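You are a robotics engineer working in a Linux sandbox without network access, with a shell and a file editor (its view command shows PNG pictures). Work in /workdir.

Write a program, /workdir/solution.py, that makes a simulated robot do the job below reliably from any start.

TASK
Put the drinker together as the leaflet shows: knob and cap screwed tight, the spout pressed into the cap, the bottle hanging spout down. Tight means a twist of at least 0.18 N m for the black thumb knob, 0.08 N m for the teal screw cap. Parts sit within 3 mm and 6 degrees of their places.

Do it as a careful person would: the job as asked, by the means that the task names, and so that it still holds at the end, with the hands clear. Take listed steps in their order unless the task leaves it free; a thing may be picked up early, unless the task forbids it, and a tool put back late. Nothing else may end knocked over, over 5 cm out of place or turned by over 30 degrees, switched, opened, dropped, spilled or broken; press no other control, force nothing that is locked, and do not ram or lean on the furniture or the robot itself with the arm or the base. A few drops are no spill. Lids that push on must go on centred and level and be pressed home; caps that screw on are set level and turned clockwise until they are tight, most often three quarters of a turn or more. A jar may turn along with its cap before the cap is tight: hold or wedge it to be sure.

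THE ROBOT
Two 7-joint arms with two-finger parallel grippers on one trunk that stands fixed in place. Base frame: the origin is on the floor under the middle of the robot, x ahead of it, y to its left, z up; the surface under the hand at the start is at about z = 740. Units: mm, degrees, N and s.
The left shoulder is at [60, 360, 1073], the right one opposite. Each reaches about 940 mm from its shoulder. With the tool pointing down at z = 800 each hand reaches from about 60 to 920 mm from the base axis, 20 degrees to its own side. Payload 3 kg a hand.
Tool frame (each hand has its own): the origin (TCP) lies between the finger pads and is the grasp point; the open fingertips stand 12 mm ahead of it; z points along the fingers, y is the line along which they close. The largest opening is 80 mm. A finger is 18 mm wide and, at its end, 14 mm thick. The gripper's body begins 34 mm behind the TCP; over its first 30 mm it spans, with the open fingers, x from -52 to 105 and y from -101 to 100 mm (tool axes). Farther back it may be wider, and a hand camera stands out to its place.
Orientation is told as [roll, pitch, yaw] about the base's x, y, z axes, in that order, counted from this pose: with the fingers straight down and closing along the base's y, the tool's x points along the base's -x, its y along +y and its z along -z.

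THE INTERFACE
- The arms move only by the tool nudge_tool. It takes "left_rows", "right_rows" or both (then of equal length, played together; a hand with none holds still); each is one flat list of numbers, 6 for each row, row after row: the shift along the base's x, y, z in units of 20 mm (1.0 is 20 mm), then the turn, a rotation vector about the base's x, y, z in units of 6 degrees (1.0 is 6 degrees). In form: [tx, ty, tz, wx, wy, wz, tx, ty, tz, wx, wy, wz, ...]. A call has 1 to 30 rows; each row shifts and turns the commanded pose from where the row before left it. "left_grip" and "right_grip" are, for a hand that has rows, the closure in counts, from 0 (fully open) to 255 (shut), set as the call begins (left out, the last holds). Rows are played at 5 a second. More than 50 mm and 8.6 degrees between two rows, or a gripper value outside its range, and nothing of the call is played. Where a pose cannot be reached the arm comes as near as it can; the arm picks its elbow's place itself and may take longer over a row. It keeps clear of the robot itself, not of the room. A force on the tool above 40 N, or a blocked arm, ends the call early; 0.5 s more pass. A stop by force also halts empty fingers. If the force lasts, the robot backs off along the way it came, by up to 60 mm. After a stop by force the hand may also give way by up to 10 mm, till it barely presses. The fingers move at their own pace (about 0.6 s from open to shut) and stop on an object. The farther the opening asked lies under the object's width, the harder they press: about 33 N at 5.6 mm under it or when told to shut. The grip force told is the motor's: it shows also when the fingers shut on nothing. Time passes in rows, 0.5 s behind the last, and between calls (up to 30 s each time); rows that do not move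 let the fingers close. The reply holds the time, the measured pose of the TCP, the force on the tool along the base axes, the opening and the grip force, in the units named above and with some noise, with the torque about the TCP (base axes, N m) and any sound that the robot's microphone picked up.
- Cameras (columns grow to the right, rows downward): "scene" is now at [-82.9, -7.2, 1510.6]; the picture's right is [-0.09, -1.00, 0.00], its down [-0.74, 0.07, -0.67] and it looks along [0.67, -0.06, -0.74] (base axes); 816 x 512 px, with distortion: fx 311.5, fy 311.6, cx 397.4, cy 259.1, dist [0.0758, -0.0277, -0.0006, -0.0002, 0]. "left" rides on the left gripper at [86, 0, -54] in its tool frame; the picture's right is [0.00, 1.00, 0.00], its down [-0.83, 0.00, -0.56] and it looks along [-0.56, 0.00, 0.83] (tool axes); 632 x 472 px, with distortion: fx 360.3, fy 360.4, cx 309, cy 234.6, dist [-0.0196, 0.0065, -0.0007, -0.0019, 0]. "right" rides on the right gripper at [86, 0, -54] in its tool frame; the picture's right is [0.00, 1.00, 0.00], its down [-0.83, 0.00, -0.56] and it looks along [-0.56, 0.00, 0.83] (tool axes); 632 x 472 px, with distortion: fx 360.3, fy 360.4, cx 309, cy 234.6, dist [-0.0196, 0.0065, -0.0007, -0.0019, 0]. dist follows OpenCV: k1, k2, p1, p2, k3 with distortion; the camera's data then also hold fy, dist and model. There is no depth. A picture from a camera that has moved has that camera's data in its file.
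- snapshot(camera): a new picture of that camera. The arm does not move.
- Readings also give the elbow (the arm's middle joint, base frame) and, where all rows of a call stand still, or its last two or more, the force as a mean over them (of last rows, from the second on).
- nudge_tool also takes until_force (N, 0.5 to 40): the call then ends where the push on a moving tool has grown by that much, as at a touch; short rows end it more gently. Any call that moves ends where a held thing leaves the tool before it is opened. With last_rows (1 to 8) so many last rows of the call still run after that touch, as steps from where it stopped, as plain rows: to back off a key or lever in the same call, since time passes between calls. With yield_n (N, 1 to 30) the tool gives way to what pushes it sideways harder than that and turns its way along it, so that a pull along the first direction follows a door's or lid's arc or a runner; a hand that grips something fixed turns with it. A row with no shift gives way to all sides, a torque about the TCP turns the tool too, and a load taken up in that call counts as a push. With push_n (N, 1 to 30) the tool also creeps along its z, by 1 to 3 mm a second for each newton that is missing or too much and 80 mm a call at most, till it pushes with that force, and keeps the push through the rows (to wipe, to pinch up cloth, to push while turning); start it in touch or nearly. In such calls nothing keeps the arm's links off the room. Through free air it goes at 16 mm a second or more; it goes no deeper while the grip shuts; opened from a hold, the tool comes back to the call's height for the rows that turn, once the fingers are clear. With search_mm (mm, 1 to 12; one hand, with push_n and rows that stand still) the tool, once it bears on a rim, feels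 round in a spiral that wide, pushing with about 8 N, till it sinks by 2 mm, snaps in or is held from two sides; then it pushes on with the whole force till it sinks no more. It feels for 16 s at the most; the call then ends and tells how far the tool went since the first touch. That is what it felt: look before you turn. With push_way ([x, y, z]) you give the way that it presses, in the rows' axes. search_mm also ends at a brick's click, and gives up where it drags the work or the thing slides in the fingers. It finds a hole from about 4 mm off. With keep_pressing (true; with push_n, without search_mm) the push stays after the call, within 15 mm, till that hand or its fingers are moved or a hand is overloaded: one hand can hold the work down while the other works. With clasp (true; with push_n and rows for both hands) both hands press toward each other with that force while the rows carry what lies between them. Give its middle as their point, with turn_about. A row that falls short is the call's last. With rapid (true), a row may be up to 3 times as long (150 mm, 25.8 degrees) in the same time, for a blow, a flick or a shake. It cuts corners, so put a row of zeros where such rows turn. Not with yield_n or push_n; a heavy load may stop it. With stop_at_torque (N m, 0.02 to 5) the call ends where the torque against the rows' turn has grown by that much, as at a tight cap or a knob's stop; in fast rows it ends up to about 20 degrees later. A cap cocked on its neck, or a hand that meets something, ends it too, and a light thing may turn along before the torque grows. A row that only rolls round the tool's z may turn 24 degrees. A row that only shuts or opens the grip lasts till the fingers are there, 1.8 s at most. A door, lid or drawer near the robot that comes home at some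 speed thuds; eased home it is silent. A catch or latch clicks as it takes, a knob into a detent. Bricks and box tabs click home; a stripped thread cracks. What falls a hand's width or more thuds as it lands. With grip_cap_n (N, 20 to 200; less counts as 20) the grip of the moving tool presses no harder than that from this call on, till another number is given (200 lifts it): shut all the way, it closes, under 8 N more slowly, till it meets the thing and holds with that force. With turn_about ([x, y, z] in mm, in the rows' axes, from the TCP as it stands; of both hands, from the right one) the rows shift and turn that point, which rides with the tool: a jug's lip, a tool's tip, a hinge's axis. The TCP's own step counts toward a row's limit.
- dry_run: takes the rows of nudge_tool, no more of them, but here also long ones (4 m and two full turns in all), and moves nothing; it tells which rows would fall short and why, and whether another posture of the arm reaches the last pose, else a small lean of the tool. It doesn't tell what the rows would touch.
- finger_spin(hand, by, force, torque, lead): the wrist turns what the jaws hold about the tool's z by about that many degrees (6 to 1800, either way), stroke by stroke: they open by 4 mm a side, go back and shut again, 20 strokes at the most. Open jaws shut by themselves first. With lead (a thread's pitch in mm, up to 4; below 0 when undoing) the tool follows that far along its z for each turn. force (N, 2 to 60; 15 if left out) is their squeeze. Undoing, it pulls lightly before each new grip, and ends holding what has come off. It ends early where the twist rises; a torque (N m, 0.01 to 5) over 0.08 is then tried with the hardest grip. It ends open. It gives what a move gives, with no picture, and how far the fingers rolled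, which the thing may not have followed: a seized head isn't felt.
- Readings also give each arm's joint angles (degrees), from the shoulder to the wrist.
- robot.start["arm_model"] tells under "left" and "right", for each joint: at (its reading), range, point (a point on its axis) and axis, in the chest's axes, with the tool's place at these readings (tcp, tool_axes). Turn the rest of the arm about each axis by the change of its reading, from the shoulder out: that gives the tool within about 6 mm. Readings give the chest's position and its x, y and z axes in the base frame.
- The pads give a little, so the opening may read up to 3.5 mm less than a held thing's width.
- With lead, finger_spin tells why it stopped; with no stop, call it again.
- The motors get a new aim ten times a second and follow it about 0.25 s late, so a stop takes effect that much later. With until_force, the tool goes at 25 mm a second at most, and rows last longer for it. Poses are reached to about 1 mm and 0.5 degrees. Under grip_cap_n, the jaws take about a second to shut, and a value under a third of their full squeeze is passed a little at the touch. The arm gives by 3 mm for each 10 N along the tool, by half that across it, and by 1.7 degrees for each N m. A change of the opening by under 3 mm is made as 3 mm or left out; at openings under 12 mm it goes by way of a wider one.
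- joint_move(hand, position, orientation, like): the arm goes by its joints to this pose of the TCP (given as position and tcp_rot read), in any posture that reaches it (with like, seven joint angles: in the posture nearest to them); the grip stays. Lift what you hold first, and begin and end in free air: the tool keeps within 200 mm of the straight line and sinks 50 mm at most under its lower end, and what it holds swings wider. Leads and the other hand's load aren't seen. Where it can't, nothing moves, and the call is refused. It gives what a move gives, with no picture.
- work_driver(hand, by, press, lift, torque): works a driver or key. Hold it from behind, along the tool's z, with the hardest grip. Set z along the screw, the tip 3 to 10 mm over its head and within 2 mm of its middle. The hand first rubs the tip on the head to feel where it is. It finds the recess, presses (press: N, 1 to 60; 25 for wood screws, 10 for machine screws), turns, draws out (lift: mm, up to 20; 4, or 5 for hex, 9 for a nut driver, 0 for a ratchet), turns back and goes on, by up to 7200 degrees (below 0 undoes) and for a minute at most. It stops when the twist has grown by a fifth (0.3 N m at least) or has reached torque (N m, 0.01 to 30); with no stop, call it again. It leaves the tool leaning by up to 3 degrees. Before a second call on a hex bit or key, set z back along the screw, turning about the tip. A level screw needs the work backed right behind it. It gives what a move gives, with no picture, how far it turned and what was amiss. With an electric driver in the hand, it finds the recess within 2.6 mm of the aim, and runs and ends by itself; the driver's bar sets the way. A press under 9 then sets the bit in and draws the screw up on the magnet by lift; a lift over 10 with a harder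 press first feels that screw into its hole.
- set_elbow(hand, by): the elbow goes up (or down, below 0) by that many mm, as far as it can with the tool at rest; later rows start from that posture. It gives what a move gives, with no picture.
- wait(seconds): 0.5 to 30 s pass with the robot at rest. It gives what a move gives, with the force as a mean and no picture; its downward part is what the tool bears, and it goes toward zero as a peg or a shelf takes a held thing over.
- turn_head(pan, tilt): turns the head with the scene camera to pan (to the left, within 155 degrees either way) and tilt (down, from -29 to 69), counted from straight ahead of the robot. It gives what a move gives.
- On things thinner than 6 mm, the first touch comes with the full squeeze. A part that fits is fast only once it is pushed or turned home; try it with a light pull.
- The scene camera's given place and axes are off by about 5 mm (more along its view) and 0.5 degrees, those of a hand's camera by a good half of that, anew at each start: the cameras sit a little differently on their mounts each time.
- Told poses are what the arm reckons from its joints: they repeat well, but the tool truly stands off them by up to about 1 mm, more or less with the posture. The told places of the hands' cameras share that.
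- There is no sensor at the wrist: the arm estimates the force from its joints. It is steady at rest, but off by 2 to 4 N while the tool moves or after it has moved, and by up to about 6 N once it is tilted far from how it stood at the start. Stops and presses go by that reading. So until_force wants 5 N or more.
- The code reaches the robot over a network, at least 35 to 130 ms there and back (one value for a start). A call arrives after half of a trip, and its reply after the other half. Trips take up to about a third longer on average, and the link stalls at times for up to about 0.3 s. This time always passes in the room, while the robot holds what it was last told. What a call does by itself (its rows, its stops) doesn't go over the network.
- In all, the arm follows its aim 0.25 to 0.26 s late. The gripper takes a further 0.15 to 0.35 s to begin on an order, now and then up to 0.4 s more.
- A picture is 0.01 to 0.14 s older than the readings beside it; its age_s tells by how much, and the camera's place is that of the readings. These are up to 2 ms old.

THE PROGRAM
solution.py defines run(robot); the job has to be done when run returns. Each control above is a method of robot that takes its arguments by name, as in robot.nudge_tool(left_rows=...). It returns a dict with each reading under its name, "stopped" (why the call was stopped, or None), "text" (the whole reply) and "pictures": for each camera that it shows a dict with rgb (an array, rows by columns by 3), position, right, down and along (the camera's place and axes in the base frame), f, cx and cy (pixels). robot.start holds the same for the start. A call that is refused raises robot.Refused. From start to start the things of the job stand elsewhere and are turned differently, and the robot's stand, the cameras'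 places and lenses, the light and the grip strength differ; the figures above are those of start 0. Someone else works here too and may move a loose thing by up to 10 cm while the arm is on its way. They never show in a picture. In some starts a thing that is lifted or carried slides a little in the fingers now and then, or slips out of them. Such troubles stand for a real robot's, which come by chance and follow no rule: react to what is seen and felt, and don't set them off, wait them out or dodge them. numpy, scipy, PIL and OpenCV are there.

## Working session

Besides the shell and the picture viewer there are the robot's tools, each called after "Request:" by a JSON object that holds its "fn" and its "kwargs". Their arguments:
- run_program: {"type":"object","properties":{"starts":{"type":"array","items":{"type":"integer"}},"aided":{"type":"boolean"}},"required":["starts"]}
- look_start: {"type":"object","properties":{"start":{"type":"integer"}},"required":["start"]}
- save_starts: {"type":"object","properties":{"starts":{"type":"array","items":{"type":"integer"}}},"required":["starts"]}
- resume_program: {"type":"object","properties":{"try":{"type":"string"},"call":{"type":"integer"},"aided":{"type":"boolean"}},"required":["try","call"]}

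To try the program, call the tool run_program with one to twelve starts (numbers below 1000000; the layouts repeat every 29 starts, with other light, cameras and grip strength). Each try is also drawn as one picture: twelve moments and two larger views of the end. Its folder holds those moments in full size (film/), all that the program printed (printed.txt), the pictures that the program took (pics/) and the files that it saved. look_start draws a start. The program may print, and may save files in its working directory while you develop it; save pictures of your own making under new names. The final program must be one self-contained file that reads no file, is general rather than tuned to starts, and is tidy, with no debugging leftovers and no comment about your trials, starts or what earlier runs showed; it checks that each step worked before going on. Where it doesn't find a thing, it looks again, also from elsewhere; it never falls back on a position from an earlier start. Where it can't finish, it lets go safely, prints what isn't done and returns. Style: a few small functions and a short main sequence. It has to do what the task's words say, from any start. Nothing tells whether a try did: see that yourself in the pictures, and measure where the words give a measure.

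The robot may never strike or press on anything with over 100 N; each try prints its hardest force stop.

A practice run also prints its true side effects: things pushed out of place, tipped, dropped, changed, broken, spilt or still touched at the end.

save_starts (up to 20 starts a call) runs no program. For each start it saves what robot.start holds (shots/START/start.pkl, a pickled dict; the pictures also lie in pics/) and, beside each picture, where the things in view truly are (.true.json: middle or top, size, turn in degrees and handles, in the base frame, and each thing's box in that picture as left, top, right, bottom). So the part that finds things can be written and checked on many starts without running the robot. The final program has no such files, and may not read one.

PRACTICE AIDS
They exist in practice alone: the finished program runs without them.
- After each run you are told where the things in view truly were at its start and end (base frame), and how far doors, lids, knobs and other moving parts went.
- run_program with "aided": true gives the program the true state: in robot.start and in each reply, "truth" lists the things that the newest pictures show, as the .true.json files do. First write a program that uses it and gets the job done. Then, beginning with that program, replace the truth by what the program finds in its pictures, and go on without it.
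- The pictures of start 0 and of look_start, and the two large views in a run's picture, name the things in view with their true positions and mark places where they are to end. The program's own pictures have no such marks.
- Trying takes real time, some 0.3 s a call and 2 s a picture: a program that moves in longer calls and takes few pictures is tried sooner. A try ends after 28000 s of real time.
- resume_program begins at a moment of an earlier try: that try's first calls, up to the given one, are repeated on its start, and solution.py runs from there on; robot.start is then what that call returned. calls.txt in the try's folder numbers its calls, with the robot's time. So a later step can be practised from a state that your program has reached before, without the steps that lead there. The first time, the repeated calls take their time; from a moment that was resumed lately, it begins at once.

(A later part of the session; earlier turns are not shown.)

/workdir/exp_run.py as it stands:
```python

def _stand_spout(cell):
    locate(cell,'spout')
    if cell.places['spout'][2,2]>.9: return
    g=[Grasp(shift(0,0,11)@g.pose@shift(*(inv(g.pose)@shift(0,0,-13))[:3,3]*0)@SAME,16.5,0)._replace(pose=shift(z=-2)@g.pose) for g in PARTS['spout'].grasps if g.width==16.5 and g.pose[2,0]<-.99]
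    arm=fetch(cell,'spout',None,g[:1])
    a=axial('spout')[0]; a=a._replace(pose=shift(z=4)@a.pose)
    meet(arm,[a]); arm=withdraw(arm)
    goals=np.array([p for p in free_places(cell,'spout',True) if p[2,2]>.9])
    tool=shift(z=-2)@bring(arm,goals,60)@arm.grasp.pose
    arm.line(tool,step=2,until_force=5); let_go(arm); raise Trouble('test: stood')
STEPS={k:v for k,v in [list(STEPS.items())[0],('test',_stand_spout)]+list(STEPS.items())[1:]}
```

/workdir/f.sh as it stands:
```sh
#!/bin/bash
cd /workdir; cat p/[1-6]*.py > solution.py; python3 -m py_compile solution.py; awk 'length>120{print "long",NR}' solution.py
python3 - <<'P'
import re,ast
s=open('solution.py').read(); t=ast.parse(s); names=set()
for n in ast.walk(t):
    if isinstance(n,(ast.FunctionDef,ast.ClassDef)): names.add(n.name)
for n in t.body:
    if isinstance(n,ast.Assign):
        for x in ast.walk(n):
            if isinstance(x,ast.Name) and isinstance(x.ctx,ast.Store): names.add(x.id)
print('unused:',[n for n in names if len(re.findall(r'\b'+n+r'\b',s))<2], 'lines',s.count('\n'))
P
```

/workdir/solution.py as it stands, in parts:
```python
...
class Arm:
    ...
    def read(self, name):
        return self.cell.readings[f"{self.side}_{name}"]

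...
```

```bash
cd /workdir && : > exp_run.py && ./f.sh && cp solution.py final_v5.py && wc -l solution.py && python3 -c "import ast;ast.parse(open('solution.py').read())" && grep -n "truth\|exp_run\|open(" solution.py | head -20; tail -60 solution.py
```

```text
unused: ['run'] lines 1593
1593 solution.py
    across = [grasp for grasp in PARTS["spout"].grasps if grasp.pose[2, 0] < -0.99]
    arm = fetch(cell, "spout", None, [across[0], axial("spout")[0]])
    hold_out(holder)
    push_in(arm, holder.load_pose)
    join(holder, "whole bottle", "shut bottle", "spout")
    withdraw(arm)


STEPS = {
    "find the kit": get_bearings,
    "set the dish into its ring": partial(fit_part, "dish", shift(RING_X, 0, BASE_TOP), [19], "stand"),
    "slide the sleeve over the post": partial(fit_part, "sleeve", shift(POST_X, 0, BASE_TOP), [108], "stand"),
    "set the bracket on the post": partial(fit_part, "bracket", shift(POST_X, 0, SLEEVE_TOP), [52], "stand"),
    "screw the knob tight": screw_knob,
    "screw the cap tight": screw_cap,
    "press the spout into the cap": press_spout,
    "hang the bottle": partial(fit_part, "whole bottle", shift(RING_X - POST_X, 0, BRACKET_TOP - SLEEVE_TOP + SHOULDER)
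                               @ DOWN, [75, 33], "bracket"),
}


def free_hands(cell, keep_bottle=True):
    """Opens and draws back the empty hands, and sets down what the others hold."""
    for arm in cell.arms:
        arm.aim = arm.pose
        if not arm.load:
            arm.grip(arm.read("opening") + PLAY)
            if norm((arm.pose - arm.other.pose)[:3, 3]) < 180 and arm.other.load:
                arm.line(backed(arm.aim, 110))
    for arm in sorted(cell.arms, key=lambda arm: arm.by_foot):
        if arm.load and not (keep_bottle and arm.by_foot):
            set_down(arm, anyhow=True)


def persist(cell, step):
    """Tries a step until it works; returns whether it did."""
    for cell.attempt in range(ATTEMPTS):
        try:
            if cell.attempt:
                free_hands(cell)
            step(cell)
            return True
        except Trouble as trouble:
            print(f"Trouble: {trouble}")
    return False


def retire(cell):
    free_hands(cell, keep_bottle=False)
    for arm in cell.arms:
        arm.park()


def run(robot):
    cell, todo = Cell(robot), list(STEPS)
    while todo and persist(cell, STEPS[todo[0]]):
        todo.pop(0)
    if not persist(cell, retire):
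        todo.append("clear the hands")
    print("Not done: " + ", ".join(todo) if todo else "The drinker is put together.")
```

Request:
{"fn": "run_program", "kwargs": {"starts": [841,843,845,847,849,851,853,857,861,863,866,869]}}

```text
start 841: the program ran to its end; ended at 934 s after 431 calls; force stops 0; side effects: none; picture: runs/051_start841/film.png
truly, at the start (base frame, mm): steel drip dish middle [686.0, 183.0, 764.0], turned -135.0 degrees; square wooden sleeve middle [541.0, 263.0, 785.0], turned 131.0 degrees; ring bracket middle [526.0, 191.0, 773.0], turned 78.0 degrees; drinker bottle middle [448.0, -219.0, 807.0], turned 101.0 degrees; black thumb knob middle [688.0, -54.0, 765.0], turned 35.0 degrees; teal screw cap middle [631.0, -295.0, 769.0], turned 88.0 degrees; steel spout middle [590.0, -360.0, 765.0], turned -142.0 degrees; drinker stand middle [573.0, -40.0, 814.0], turned -90.0 degrees; drinker kit board middle [573.0, -40.0, 759.0], turned -90.0 degrees; drinker leaflet middle [875.0, -81.0, 873.0], turned -96.0 degrees
truly, at the end (base frame, mm): steel drip dish middle [558.0, -40.0, 778.0], turned 90.0 degrees; square wooden sleeve middle [611.0, -40.0, 799.0], turned 89.0 degrees; ring bracket middle [579.0, -40.0, 843.0], turned -91.0 degrees; drinker bottle middle [557.0, -40.0, 889.0], turned -171.0 degrees; black thumb knob middle [611.0, -40.0, 867.0], turned 12.0 degrees; steel spout middle [557.0, -40.0, 815.0], turned 69.0 degrees
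The drinker is put together.

start 843: the program ran to its end; ended at 940 s after 436 calls; force stops 0; side effects: none; picture: runs/051_start843/film.png
truly, at the start (base frame, mm): steel drip dish middle [454.0, 42.0, 764.0], turned -76.0 degrees; square wooden sleeve middle [619.0, -171.0, 785.0], turned -112.0 degrees; ring bracket middle [478.0, 249.0, 766.0], turned -64.0 degrees; drinker bottle middle [465.0, -106.0, 807.0], turned -60.0 degrees; black thumb knob middle [707.0, 212.0, 765.0], turned 126.0 degrees; teal screw cap middle [669.0, -11.0, 769.0], turned -162.0 degrees; steel spout middle [445.0, -19.0, 765.0], turned 105.0 degrees; drinker stand middle [573.0, 10.0, 814.0], turned -90.0 degrees; drinker kit board middle [573.0, 10.0, 759.0], turned -90.0 degrees; drinker leaflet middle [861.0, 27.0, 873.0], turned -96.0 degrees
truly, at the end (base frame, mm): steel drip dish middle [557.0, 10.0, 778.0], turned -173.0 degrees; square wooden sleeve middle [611.0, 9.0, 799.0], turned -1.0 degrees; ring bracket middle [578.0, 10.0, 843.0], turned -91.0 degrees; drinker bottle middle [556.0, 11.0, 889.0], turned 18.0 degrees; black thumb knob middle [611.0, 10.0, 867.0], turned 85.0 degrees; steel spout middle [556.0, 11.0, 815.0], turned 115.0 degrees
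Trouble: the cap is no longer where it was
The drinker is put together.

start 845: the program ran to its end; ended at 915 s after 399 calls; force stops 0; side effects: none; picture: runs/051_start845/film.png
truly, at the start (base frame, mm): steel drip dish middle [436.0, -135.0, 764.0], turned 174.0 degrees; square wooden sleeve middle [692.0, -24.0, 785.0], turned 116.0 degrees; ring bracket middle [528.0, 216.0, 773.0], turned -107.0 degrees; drinker bottle middle [553.0, 121.0, 807.0], turned -25.0 degrees; black thumb knob middle [690.0, 102.0, 765.0], turned 34.0 degrees; teal screw cap middle [504.0, -256.0, 769.0], turned 175.0 degrees; steel spout middle [548.0, -124.0, 765.0], turned 127.0 degrees; drinker stand middle [573.0, -40.0, 814.0], turned -90.0 degrees; drinker kit board middle [573.0, -40.0, 759.0], turned -90.0 degrees; drinker leaflet middle [871.0, -29.0, 873.0], turned -91.0 degrees
truly, at the end (base frame, mm): steel drip dish middle [557.0, -40.0, 778.0], turned -81.0 degrees; square wooden sleeve middle [611.0, -41.0, 799.0], turned 179.0 degrees; ring bracket middle [578.0, -40.0, 843.0], turned -91.0 degrees; drinker bottle middle [558.0, -41.0, 889.0], turned -57.0 degrees; black thumb knob middle [611.0, -40.0, 867.0], turned 8.0 degrees; steel spout middle [558.0, -41.0, 815.0], turned 100.0 degrees
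The drinker is put together.

start 847: the program ran to its end; ended at 882 s after 404 calls; force stops 0; side effects: none; picture: runs/051_start847/film.png
truly, at the start (base frame, mm): steel drip dish middle [464.0, 64.0, 764.0], turned 28.0 degrees; square wooden sleeve middle [354.0, 24.0, 785.0], turned 140.0 degrees; ring bracket middle [632.0, 216.0, 760.0], turned 100.0 degrees; drinker bottle middle [404.0, -403.0, 807.0], turned -97.0 degrees; black thumb knob middle [431.0, 132.0, 765.0], turned -131.0 degrees; teal screw cap middle [355.0, -254.0, 769.0], turned 161.0 degrees; steel spout middle [594.0, -93.0, 765.0], turned 71.0 degrees; drinker leaflet middle [755.0, -58.0, 873.0], turned -86.0 degrees; drinker stand middle [473.0, -90.0, 814.0], turned -90.0 degrees; drinker kit board middle [473.0, -90.0, 759.0], turned -90.0 degrees
truly, at the end (base frame, mm): steel drip dish middle [457.0, -90.0, 778.0], turned -61.0 degrees; square wooden sleeve middle [512.0, -90.0, 799.0], turned 89.0 degrees; ring bracket middle [479.0, -90.0, 843.0], turned -91.0 degrees; drinker bottle middle [458.0, -91.0, 889.0], turned -21.0 degrees; black thumb knob middle [511.0, -90.0, 867.0], turned 175.0 degrees; steel spout middle [458.0, -91.0, 815.0], turned 95.0 degrees
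The drinker is put together.

start 849: the program ran to its end; ended at 892 s after 401 calls; force stops 0; side effects: none; picture: runs/051_start849/film.png
truly, at the start (base frame, mm): steel drip dish middle [486.0, -27.0, 764.0], turned -66.0 degrees; square wooden sleeve middle [722.0, -270.0, 785.0], turned -51.0 degrees; ring bracket middle [564.0, 117.0, 766.0], turned -5.0 degrees; drinker bottle middle [548.0, -302.0, 807.0], turned -125.0 degrees; black thumb knob middle [715.0, 8.0, 765.0], turned -90.0 degrees; teal screw cap middle [676.0, -331.0, 769.0], turned 93.0 degrees; steel spout middle [754.0, -147.0, 765.0], turned -155.0 degrees; drinker stand middle [623.0, -90.0, 814.0], turned -90.0 degrees; drinker kit board middle [623.0, -90.0, 759.0], turned -90.0 degrees
truly, at the end (base frame, mm): steel drip dish middle [607.0, -91.0, 778.0], turned 1.0 degrees; square wooden sleeve middle [661.0, -90.0, 799.0], turned -91.0 degrees; ring bracket middle [628.0, -90.0, 843.0], turned -91.0 degrees; drinker bottle middle [607.0, -90.0, 889.0], turned 31.0 degrees; black thumb knob middle [661.0, -90.0, 867.0], turned -116.0 degrees; steel spout middle [607.0, -90.0, 815.0], turned 100.0 degrees
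The drinker is put together.

start 851: the program ran to its end; ended at 648 s after 342 calls; force stops 0; side effects: none; picture: runs/051_start851/film.png
truly, at the start (base frame, mm): steel drip dish middle [497.0, 190.0, 764.0], turned 45.0 degrees; square wooden sleeve middle [735.0, 271.0, 752.0], turned 88.0 degrees; ring bracket middle [383.0, 187.0, 766.0], turned 176.0 degrees; drinker bottle middle [540.0, -165.0, 807.0], turned -61.0 degrees; black thumb knob middle [656.0, 87.0, 765.0], turned -88.0 degrees; teal screw cap middle [623.0, -264.0, 769.0], turned -27.0 degrees; steel spout middle [662.0, 35.0, 765.0], turned 170.0 degrees; drinker stand middle [523.0, 10.0, 814.0], turned -90.0 degrees; drinker kit board middle [523.0, 10.0, 759.0], turned -90.0 degrees; drinker leaflet middle [834.0, -4.0, 873.0], turned -93.0 degrees
truly, at the end (base frame, mm): steel drip dish middle [507.0, 10.0, 778.0], turned -76.0 degrees; square wooden sleeve middle [810.0, 244.0, 752.0], turned 93.0 degrees; ring bracket middle [383.0, 187.0, 766.0], turned 176.0 degrees; drinker bottle middle [540.0, -165.0, 807.0], turned -61.0 degrees; black thumb knob middle [656.0, 87.0, 765.0], turned -88.0 degrees; teal screw cap middle [623.0, -264.0, 769.0], turned -27.0 degrees; steel spout middle [662.0, 37.0, 765.0], turned 80.0 degrees
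Trouble: the sleeve is no longer where it was
Trouble: there is no way to take the sleeve
Trouble: there is no way to take the sleeve
Trouble: there is no way to take the sleeve
Trouble: there is no way to take the sleeve
Trouble: there is no way to take the sleeve
Trouble: there is no way to take the sleeve
Trouble: there is no way to take the sleeve
Trouble: there is no way to take the sleeve
Trouble: there is no way to take the sleeve
Trouble: there is no way to take the sleeve
Trouble: there is no way to take the sleeve
Trouble: there is no way to take the sleeve
Trouble: there is no way to take the sleeve
Trouble: there is no way to take the sleeve
Not done: slide the sleeve over the post, set the bracket on the post, screw the knob tight, screw the cap tight, press the spout into the cap, hang the bottle

start 853: the program ran to its end; ended at 965 s after 447 calls; force stops 0; side effects: none; picture: runs/051_start853/film.png
truly, at the start (base frame, mm): steel drip dish middle [549.0, 194.0, 764.0], turned 139.0 degrees; square wooden sleeve middle [530.0, 32.0, 785.0], turned 9.0 degrees; ring bracket middle [592.0, 318.0, 766.0], turned -104.0 degrees; drinker bottle middle [593.0, 119.0, 807.0], turned 105.0 degrees; black thumb knob middle [744.0, 278.0, 765.0], turned 126.0 degrees; teal screw cap middle [675.0, -255.0, 769.0], turned 58.0 degrees; steel spout middle [760.0, -105.0, 765.0], turned -18.0 degrees; drinker stand middle [623.0, 10.0, 814.0], turned -90.0 degrees; drinker kit board middle [623.0, 10.0, 759.0], turned -90.0 degrees; drinker leaflet middle [917.0, 108.0, 873.0], turned -87.0 degrees
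truly, at the end (base frame, mm): steel drip dish middle [607.0, 11.0, 778.0], turned -74.0 degrees; square wooden sleeve middle [661.0, 10.0, 799.0], turned 0.0 degrees; ring bracket middle [628.0, 10.0, 843.0], turned -91.0 degrees; drinker bottle middle [608.0, 10.0, 889.0], turned -122.0 degrees; black thumb knob middle [661.0, 10.0, 867.0], turned 84.0 degrees; steel spout middle [608.0, 10.0, 815.0], turned -20.0 degrees
Trouble: the dish slipped out of the fingers
Trouble: the spout does not go into its place
The drinker is put together.

start 857: the program ran to its end; ended at 922 s after 407 calls; force stops 0; side effects: none; picture: runs/051_start857/film.png
truly, at the start (base frame, mm): steel drip dish middle [394.0, 71.0, 764.0], turned 160.0 degrees; square wooden sleeve middle [473.0, 248.0, 785.0], turned -5.0 degrees; ring bracket middle [592.0, 165.0, 766.0], turned 150.0 degrees; drinker bottle middle [431.0, -252.0, 807.0], turned 110.0 degrees; black thumb knob middle [518.0, -2.0, 765.0], turned -162.0 degrees; teal screw cap middle [630.0, -98.0, 769.0], turned 64.0 degrees; steel spout middle [373.0, -122.0, 765.0], turned -131.0 degrees; drinker stand middle [523.0, -90.0, 814.0], turned -90.0 degrees; drinker kit board middle [523.0, -90.0, 759.0], turned -90.0 degrees; drinker leaflet middle [815.0, -172.0, 873.0], turned -90.0 degrees
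truly, at the end (base frame, mm): steel drip dish middle [507.0, -90.0, 778.0], turned 88.0 degrees; square wooden sleeve middle [561.0, -90.0, 799.0], turned -90.0 degrees; ring bracket middle [528.0, -90.0, 843.0], turned -91.0 degrees; drinker bottle middle [507.0, -90.0, 889.0], turned -90.0 degrees; black thumb knob middle [561.0, -90.0, 867.0], turned -158.0 degrees; steel spout middle [507.0, -90.0, 815.0], turned 142.0 degrees
Trouble: the cap is no longer where it was
The drinker is put together.

start 861: the program ran to its end; ended at 936 s after 433 calls; force stops 0; side effects: none; picture: runs/051_start861/film.png
truly, at the start (base frame, mm): steel drip dish middle [516.0, 236.0, 764.0], turned 99.0 degrees; square wooden sleeve middle [501.0, 93.0, 785.0], turned 42.0 degrees; ring bracket middle [657.0, 386.0, 769.0], turned -68.0 degrees; drinker bottle middle [681.0, -204.0, 807.0], turned 65.0 degrees; black thumb knob middle [541.0, 402.0, 765.0], turned -128.0 degrees; teal screw cap middle [578.0, -205.0, 769.0], turned -139.0 degrees; steel spout middle [568.0, 9.0, 765.0], turned -59.0 degrees; drinker stand middle [623.0, 110.0, 814.0], turned -90.0 degrees; drinker kit board middle [623.0, 110.0, 759.0], turned -90.0 degrees
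truly, at the end (base frame, mm): steel drip dish middle [607.0, 110.0, 778.0], turned -12.0 degrees; square wooden sleeve middle [661.0, 110.0, 799.0], turned -1.0 degrees; ring bracket middle [628.0, 110.0, 843.0], turned -91.0 degrees; drinker bottle middle [607.0, 110.0, 889.0], turned 76.0 degrees; black thumb knob middle [661.0, 110.0, 867.0], turned 161.0 degrees; teal screw cap middle [607.0, 110.0, 840.0], turned -60.0 degrees; steel spout middle [607.0, 110.0, 815.0], turned -80.0 degrees
The drinker is put together.

start 863: the program ran to its end; ended at 893 s after 404 calls; force stops 0; side effects: none; picture: runs/051_start863/film.png
truly, at the start (base frame, mm): steel drip dish middle [581.0, 335.0, 764.0], turned -80.0 degrees; square wooden sleeve middle [618.0, -96.0, 785.0], turned 65.0 degrees; ring bracket middle [635.0, 220.0, 766.0], turned -90.0 degrees; drinker bottle middle [691.0, -100.0, 807.0], turned -40.0 degrees; black thumb knob middle [447.0, 10.0, 765.0], turned -171.0 degrees; teal screw cap middle [445.0, -205.0, 769.0], turned -148.0 degrees; steel spout middle [549.0, -306.0, 765.0], turned -86.0 degrees; drinker stand middle [573.0, 10.0, 814.0], turned -90.0 degrees; drinker kit board middle [573.0, 10.0, 759.0], turned -90.0 degrees; drinker leaflet middle [865.0, 22.0, 873.0], turned -86.0 degrees
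truly, at the end (base frame, mm): steel drip dish middle [557.0, 10.0, 778.0], turned 159.0 degrees; square wooden sleeve middle [611.0, 9.0, 799.0], turned -1.0 degrees; ring bracket middle [578.0, 10.0, 843.0], turned -91.0 degrees; drinker bottle middle [557.0, 10.0, 889.0], turned -54.0 degrees; black thumb knob middle [611.0, 10.0, 867.0], turned 164.0 degrees; steel spout middle [557.0, 10.0, 815.0], turned 178.0 degrees
The drinker is put together.

start 866: the program ran to its end; ended at 1048 s after 497 calls; force stops 0; side effects: none; picture: runs/051_start866/film.png
truly, at the start (base frame, mm): steel drip dish middle [588.0, 74.0, 764.0], turned -156.0 degrees; square wooden sleeve middle [464.0, 219.0, 785.0], turned -131.0 degrees; ring bracket middle [319.0, 174.0, 760.0], turned -59.0 degrees; drinker bottle middle [325.0, -13.0, 807.0], turned 147.0 degrees; black thumb knob middle [418.0, 295.0, 765.0], turned 83.0 degrees; teal screw cap middle [355.0, -146.0, 769.0], turned -134.0 degrees; steel spout middle [504.0, -112.0, 765.0], turned 67.0 degrees; drinker leaflet middle [762.0, 99.0, 873.0], turned -91.0 degrees; drinker stand middle [473.0, 10.0, 814.0], turned -90.0 degrees; drinker kit board middle [473.0, 10.0, 759.0], turned -90.0 degrees
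truly, at the end (base frame, mm): steel drip dish middle [457.0, 11.0, 778.0], turned 84.0 degrees; square wooden sleeve middle [511.0, 9.0, 799.0], turned -91.0 degrees; ring bracket middle [478.0, 10.0, 843.0], turned -91.0 degrees; drinker bottle middle [458.0, 10.0, 889.0], turned 158.0 degrees; black thumb knob middle [511.0, 9.0, 867.0], turned 13.0 degrees; steel spout middle [458.0, 10.0, 815.0], turned 123.0 degrees
The drinker is put together.

start 869: the program ran to its end; ended at 969 s after 456 calls; force stops 0; side effects: none; picture: runs/051_start869/film.png
truly, at the start (base frame, mm): steel drip dish middle [611.0, 73.0, 764.0], turned 146.0 degrees; square wooden sleeve middle [493.0, 10.0, 785.0], turned -45.0 degrees; ring bracket middle [451.0, 208.0, 773.0], turned 88.0 degrees; drinker bottle middle [653.0, -281.0, 807.0], turned -20.0 degrees; black thumb knob middle [667.0, -19.0, 765.0], turned -112.0 degrees; teal screw cap middle [599.0, -358.0, 769.0], turned 122.0 degrees; steel spout middle [405.0, -312.0, 765.0], turned 30.0 degrees; drinker stand middle [523.0, -90.0, 814.0], turned -90.0 degrees; drinker kit board middle [523.0, -90.0, 759.0], turned -90.0 degrees; drinker leaflet middle [817.0, -5.0, 873.0], turned -95.0 degrees
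truly, at the end (base frame, mm): steel drip dish middle [507.0, -90.0, 778.0], turned -1.0 degrees; square wooden sleeve middle [561.0, -90.0, 799.0], turned -91.0 degrees; ring bracket middle [528.0, -90.0, 843.0], turned -91.0 degrees; drinker bottle middle [507.0, -89.0, 889.0], turned -61.0 degrees; black thumb knob middle [561.0, -91.0, 867.0], turned -147.0 degrees; steel spout middle [507.0, -89.0, 815.0], turned 100.0 degrees
Trouble: the dish slipped out of the fingers
The drinker is put together.
```

View /workdir/runs/051_start851/film.png

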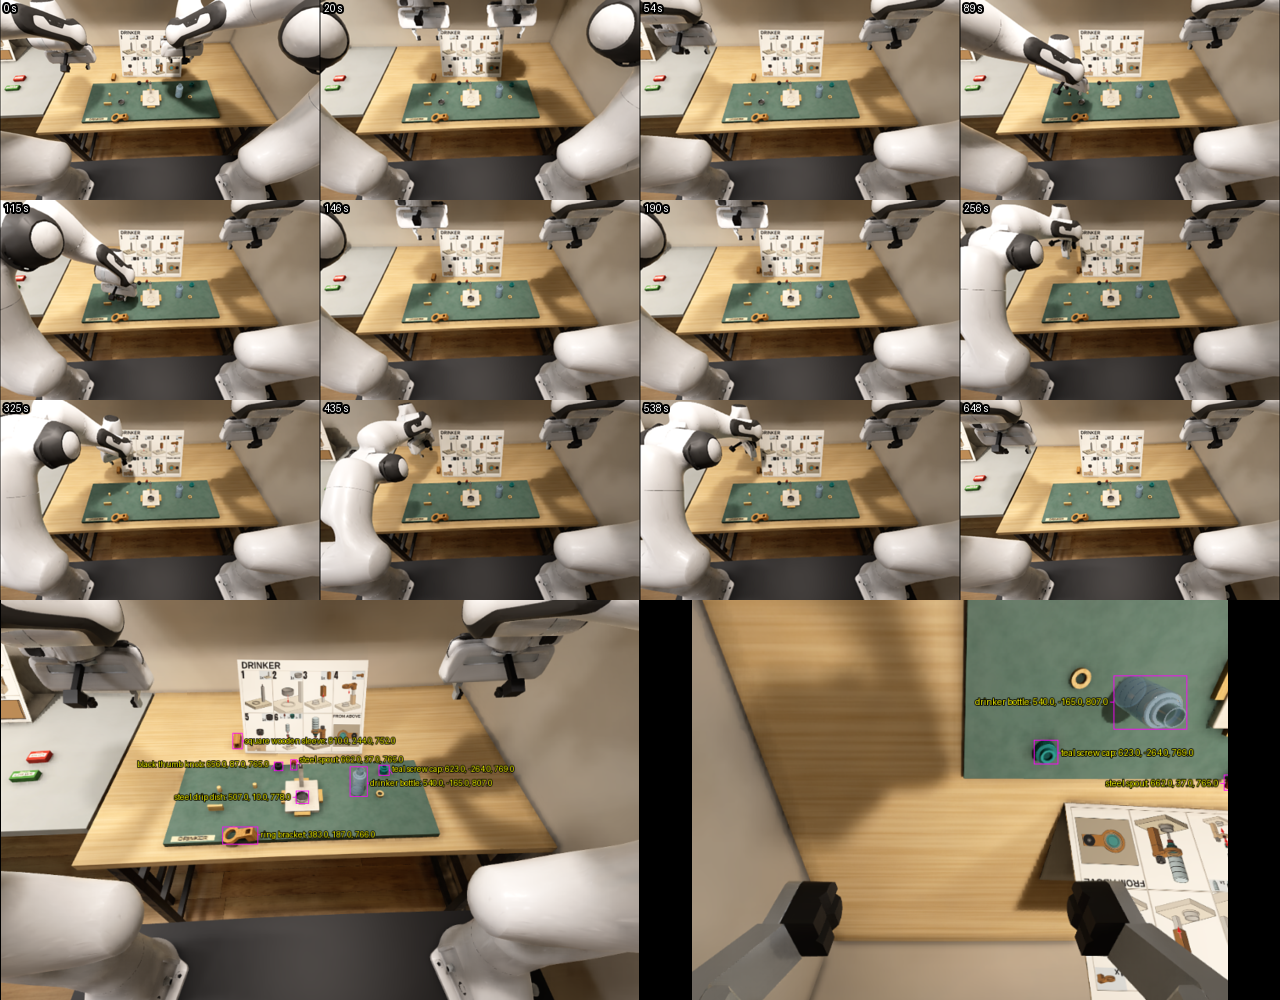

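```bash
cd /workdir && ls runs/051_start851 runs/051_start851/pics | head -80; cat runs/051_start851/calls.txt | head -90; wc -l p/*
```

```text
runs/051_start851:
calls.txt
film
film.png
pics
printed.txt
solution.py

runs/051_start851/pics:
000_left.json
000_left.png
000_right.json
000_right.png
000_scene.json
000_scene.png
003_scene.json
003_scene.png
008_left.json
008_left.png
011_left.json
011_left.png
016_right.json
016_right.png
020_right.json
020_right.png
025_left.json
025_left.png
029_left.json
029_left.png
033_left.json
033_left.png
038_right.json
038_right.png
042_right.json
042_right.png
046_right.json
046_right.png
051_left.json
051_left.png
055_right.json
055_right.png
060_left.json
060_left.png
064_left.json
064_left.png
071_left.json
071_left.png
078_left.json
078_left.png
084_left.json
084_left.png
094_left.json
094_left.png
097_left.json
097_left.png
101_left.json
101_left.png
104_right.json
104_right.png
109_left.json
109_left.png
112_left.json
112_left.png
118_left.json
118_left.png
125_left.json
125_left.png
128_right.json
128_right.png
133_left.json
133_left.png
137_left.json
137_left.png
144_left.json
144_left.png
147_right.json
147_right.png
152_left.json
152_left.png
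156_left.json
1 1.4 s joint_move
2 3.2 s joint_move
3 3.3 s snapshot
4 6.2 s joint_move
5 7.8 s nudge_tool
6 8.9 s wait
7 9.0 s snapshot
8 10.4 s nudge_tool
9 11.5 s wait
10 11.6 s snapshot
11 15.1 s joint_move
12 16.7 s nudge_tool
13 17.8 s wait
14 17.9 s snapshot
15 19.3 s nudge_tool
16 20.4 s wait
17 20.4 s snapshot
18 32.8 s joint_move
19 34.7 s joint_move
20 35.8 s wait
21 36.0 s snapshot
22 40.5 s joint_move
23 41.6 s wait
24 41.7 s snapshot
25 48.6 s joint_move
26 49.7 s wait
27 49.8 s snapshot
28 53.9 s joint_move
29 56.7 s joint_move
30 57.8 s wait
31 57.9 s snapshot
32 63.1 s joint_move
33 64.2 s wait
34 64.2 s snapshot
35 71.2 s joint_move
36 72.2 s wait
37 72.3 s snapshot
38 76.4 s joint_move
39 79.0 s joint_move
40 80.1 s wait
41 80.2 s snapshot
42 82.3 s joint_move
43 83.4 s wait
44 83.5 s snapshot
45 86.5 s joint_move
46 88.8 s joint_move
47 89.9 s wait
48 90.0 s snapshot
49 94.5 s joint_move
50 95.5 s wait
51 95.6 s snapshot
52 103.4 s nudge_tool
53 107.3 s joint_move
54 108.4 s joint_move
55 109.5 s wait
56 109.6 s snapshot
57 110.6 s joint_move
58 112.4 s nudge_tool
59 114.1 s nudge_tool
60 115.3 s nudge_tool
61 116.3 s wait
62 116.4 s snapshot
63 118.8 s nudge_tool
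64 121.5 s joint_move
65 122.6 s joint_move
66 123.7 s wait
67 123.8 s snapshot
68 125.3 s joint_move
69 127.7 s nudge_tool
70 129.1 s nudge_tool
71 130.3 s nudge_tool
72 131.7 s nudge_tool
73 134.8 s joint_move
74 135.9 s wait
75 136.0 s snapshot
76 141.8 s joint_move
77 142.9 s wait
78 143.0 s snapshot
79 145.6 s joint_move
80 146.6 s wait
81 146.7 s snapshot
82 149.5 s joint_move
83 150.6 s wait
84 150.7 s snapshot
85 154.0 s joint_move
86 155.9 s joint_move
87 157.0 s wait
88 157.1 s snapshot
89 160.7 s joint_move
90 161.8 s wait
  204 p/1_geo.py
  109 p/2_kit.py
   53 p/3_chain.py
  383 p/4_see.py
  357 p/5_robot.py
  487 p/6_job.py
 1593 total
```

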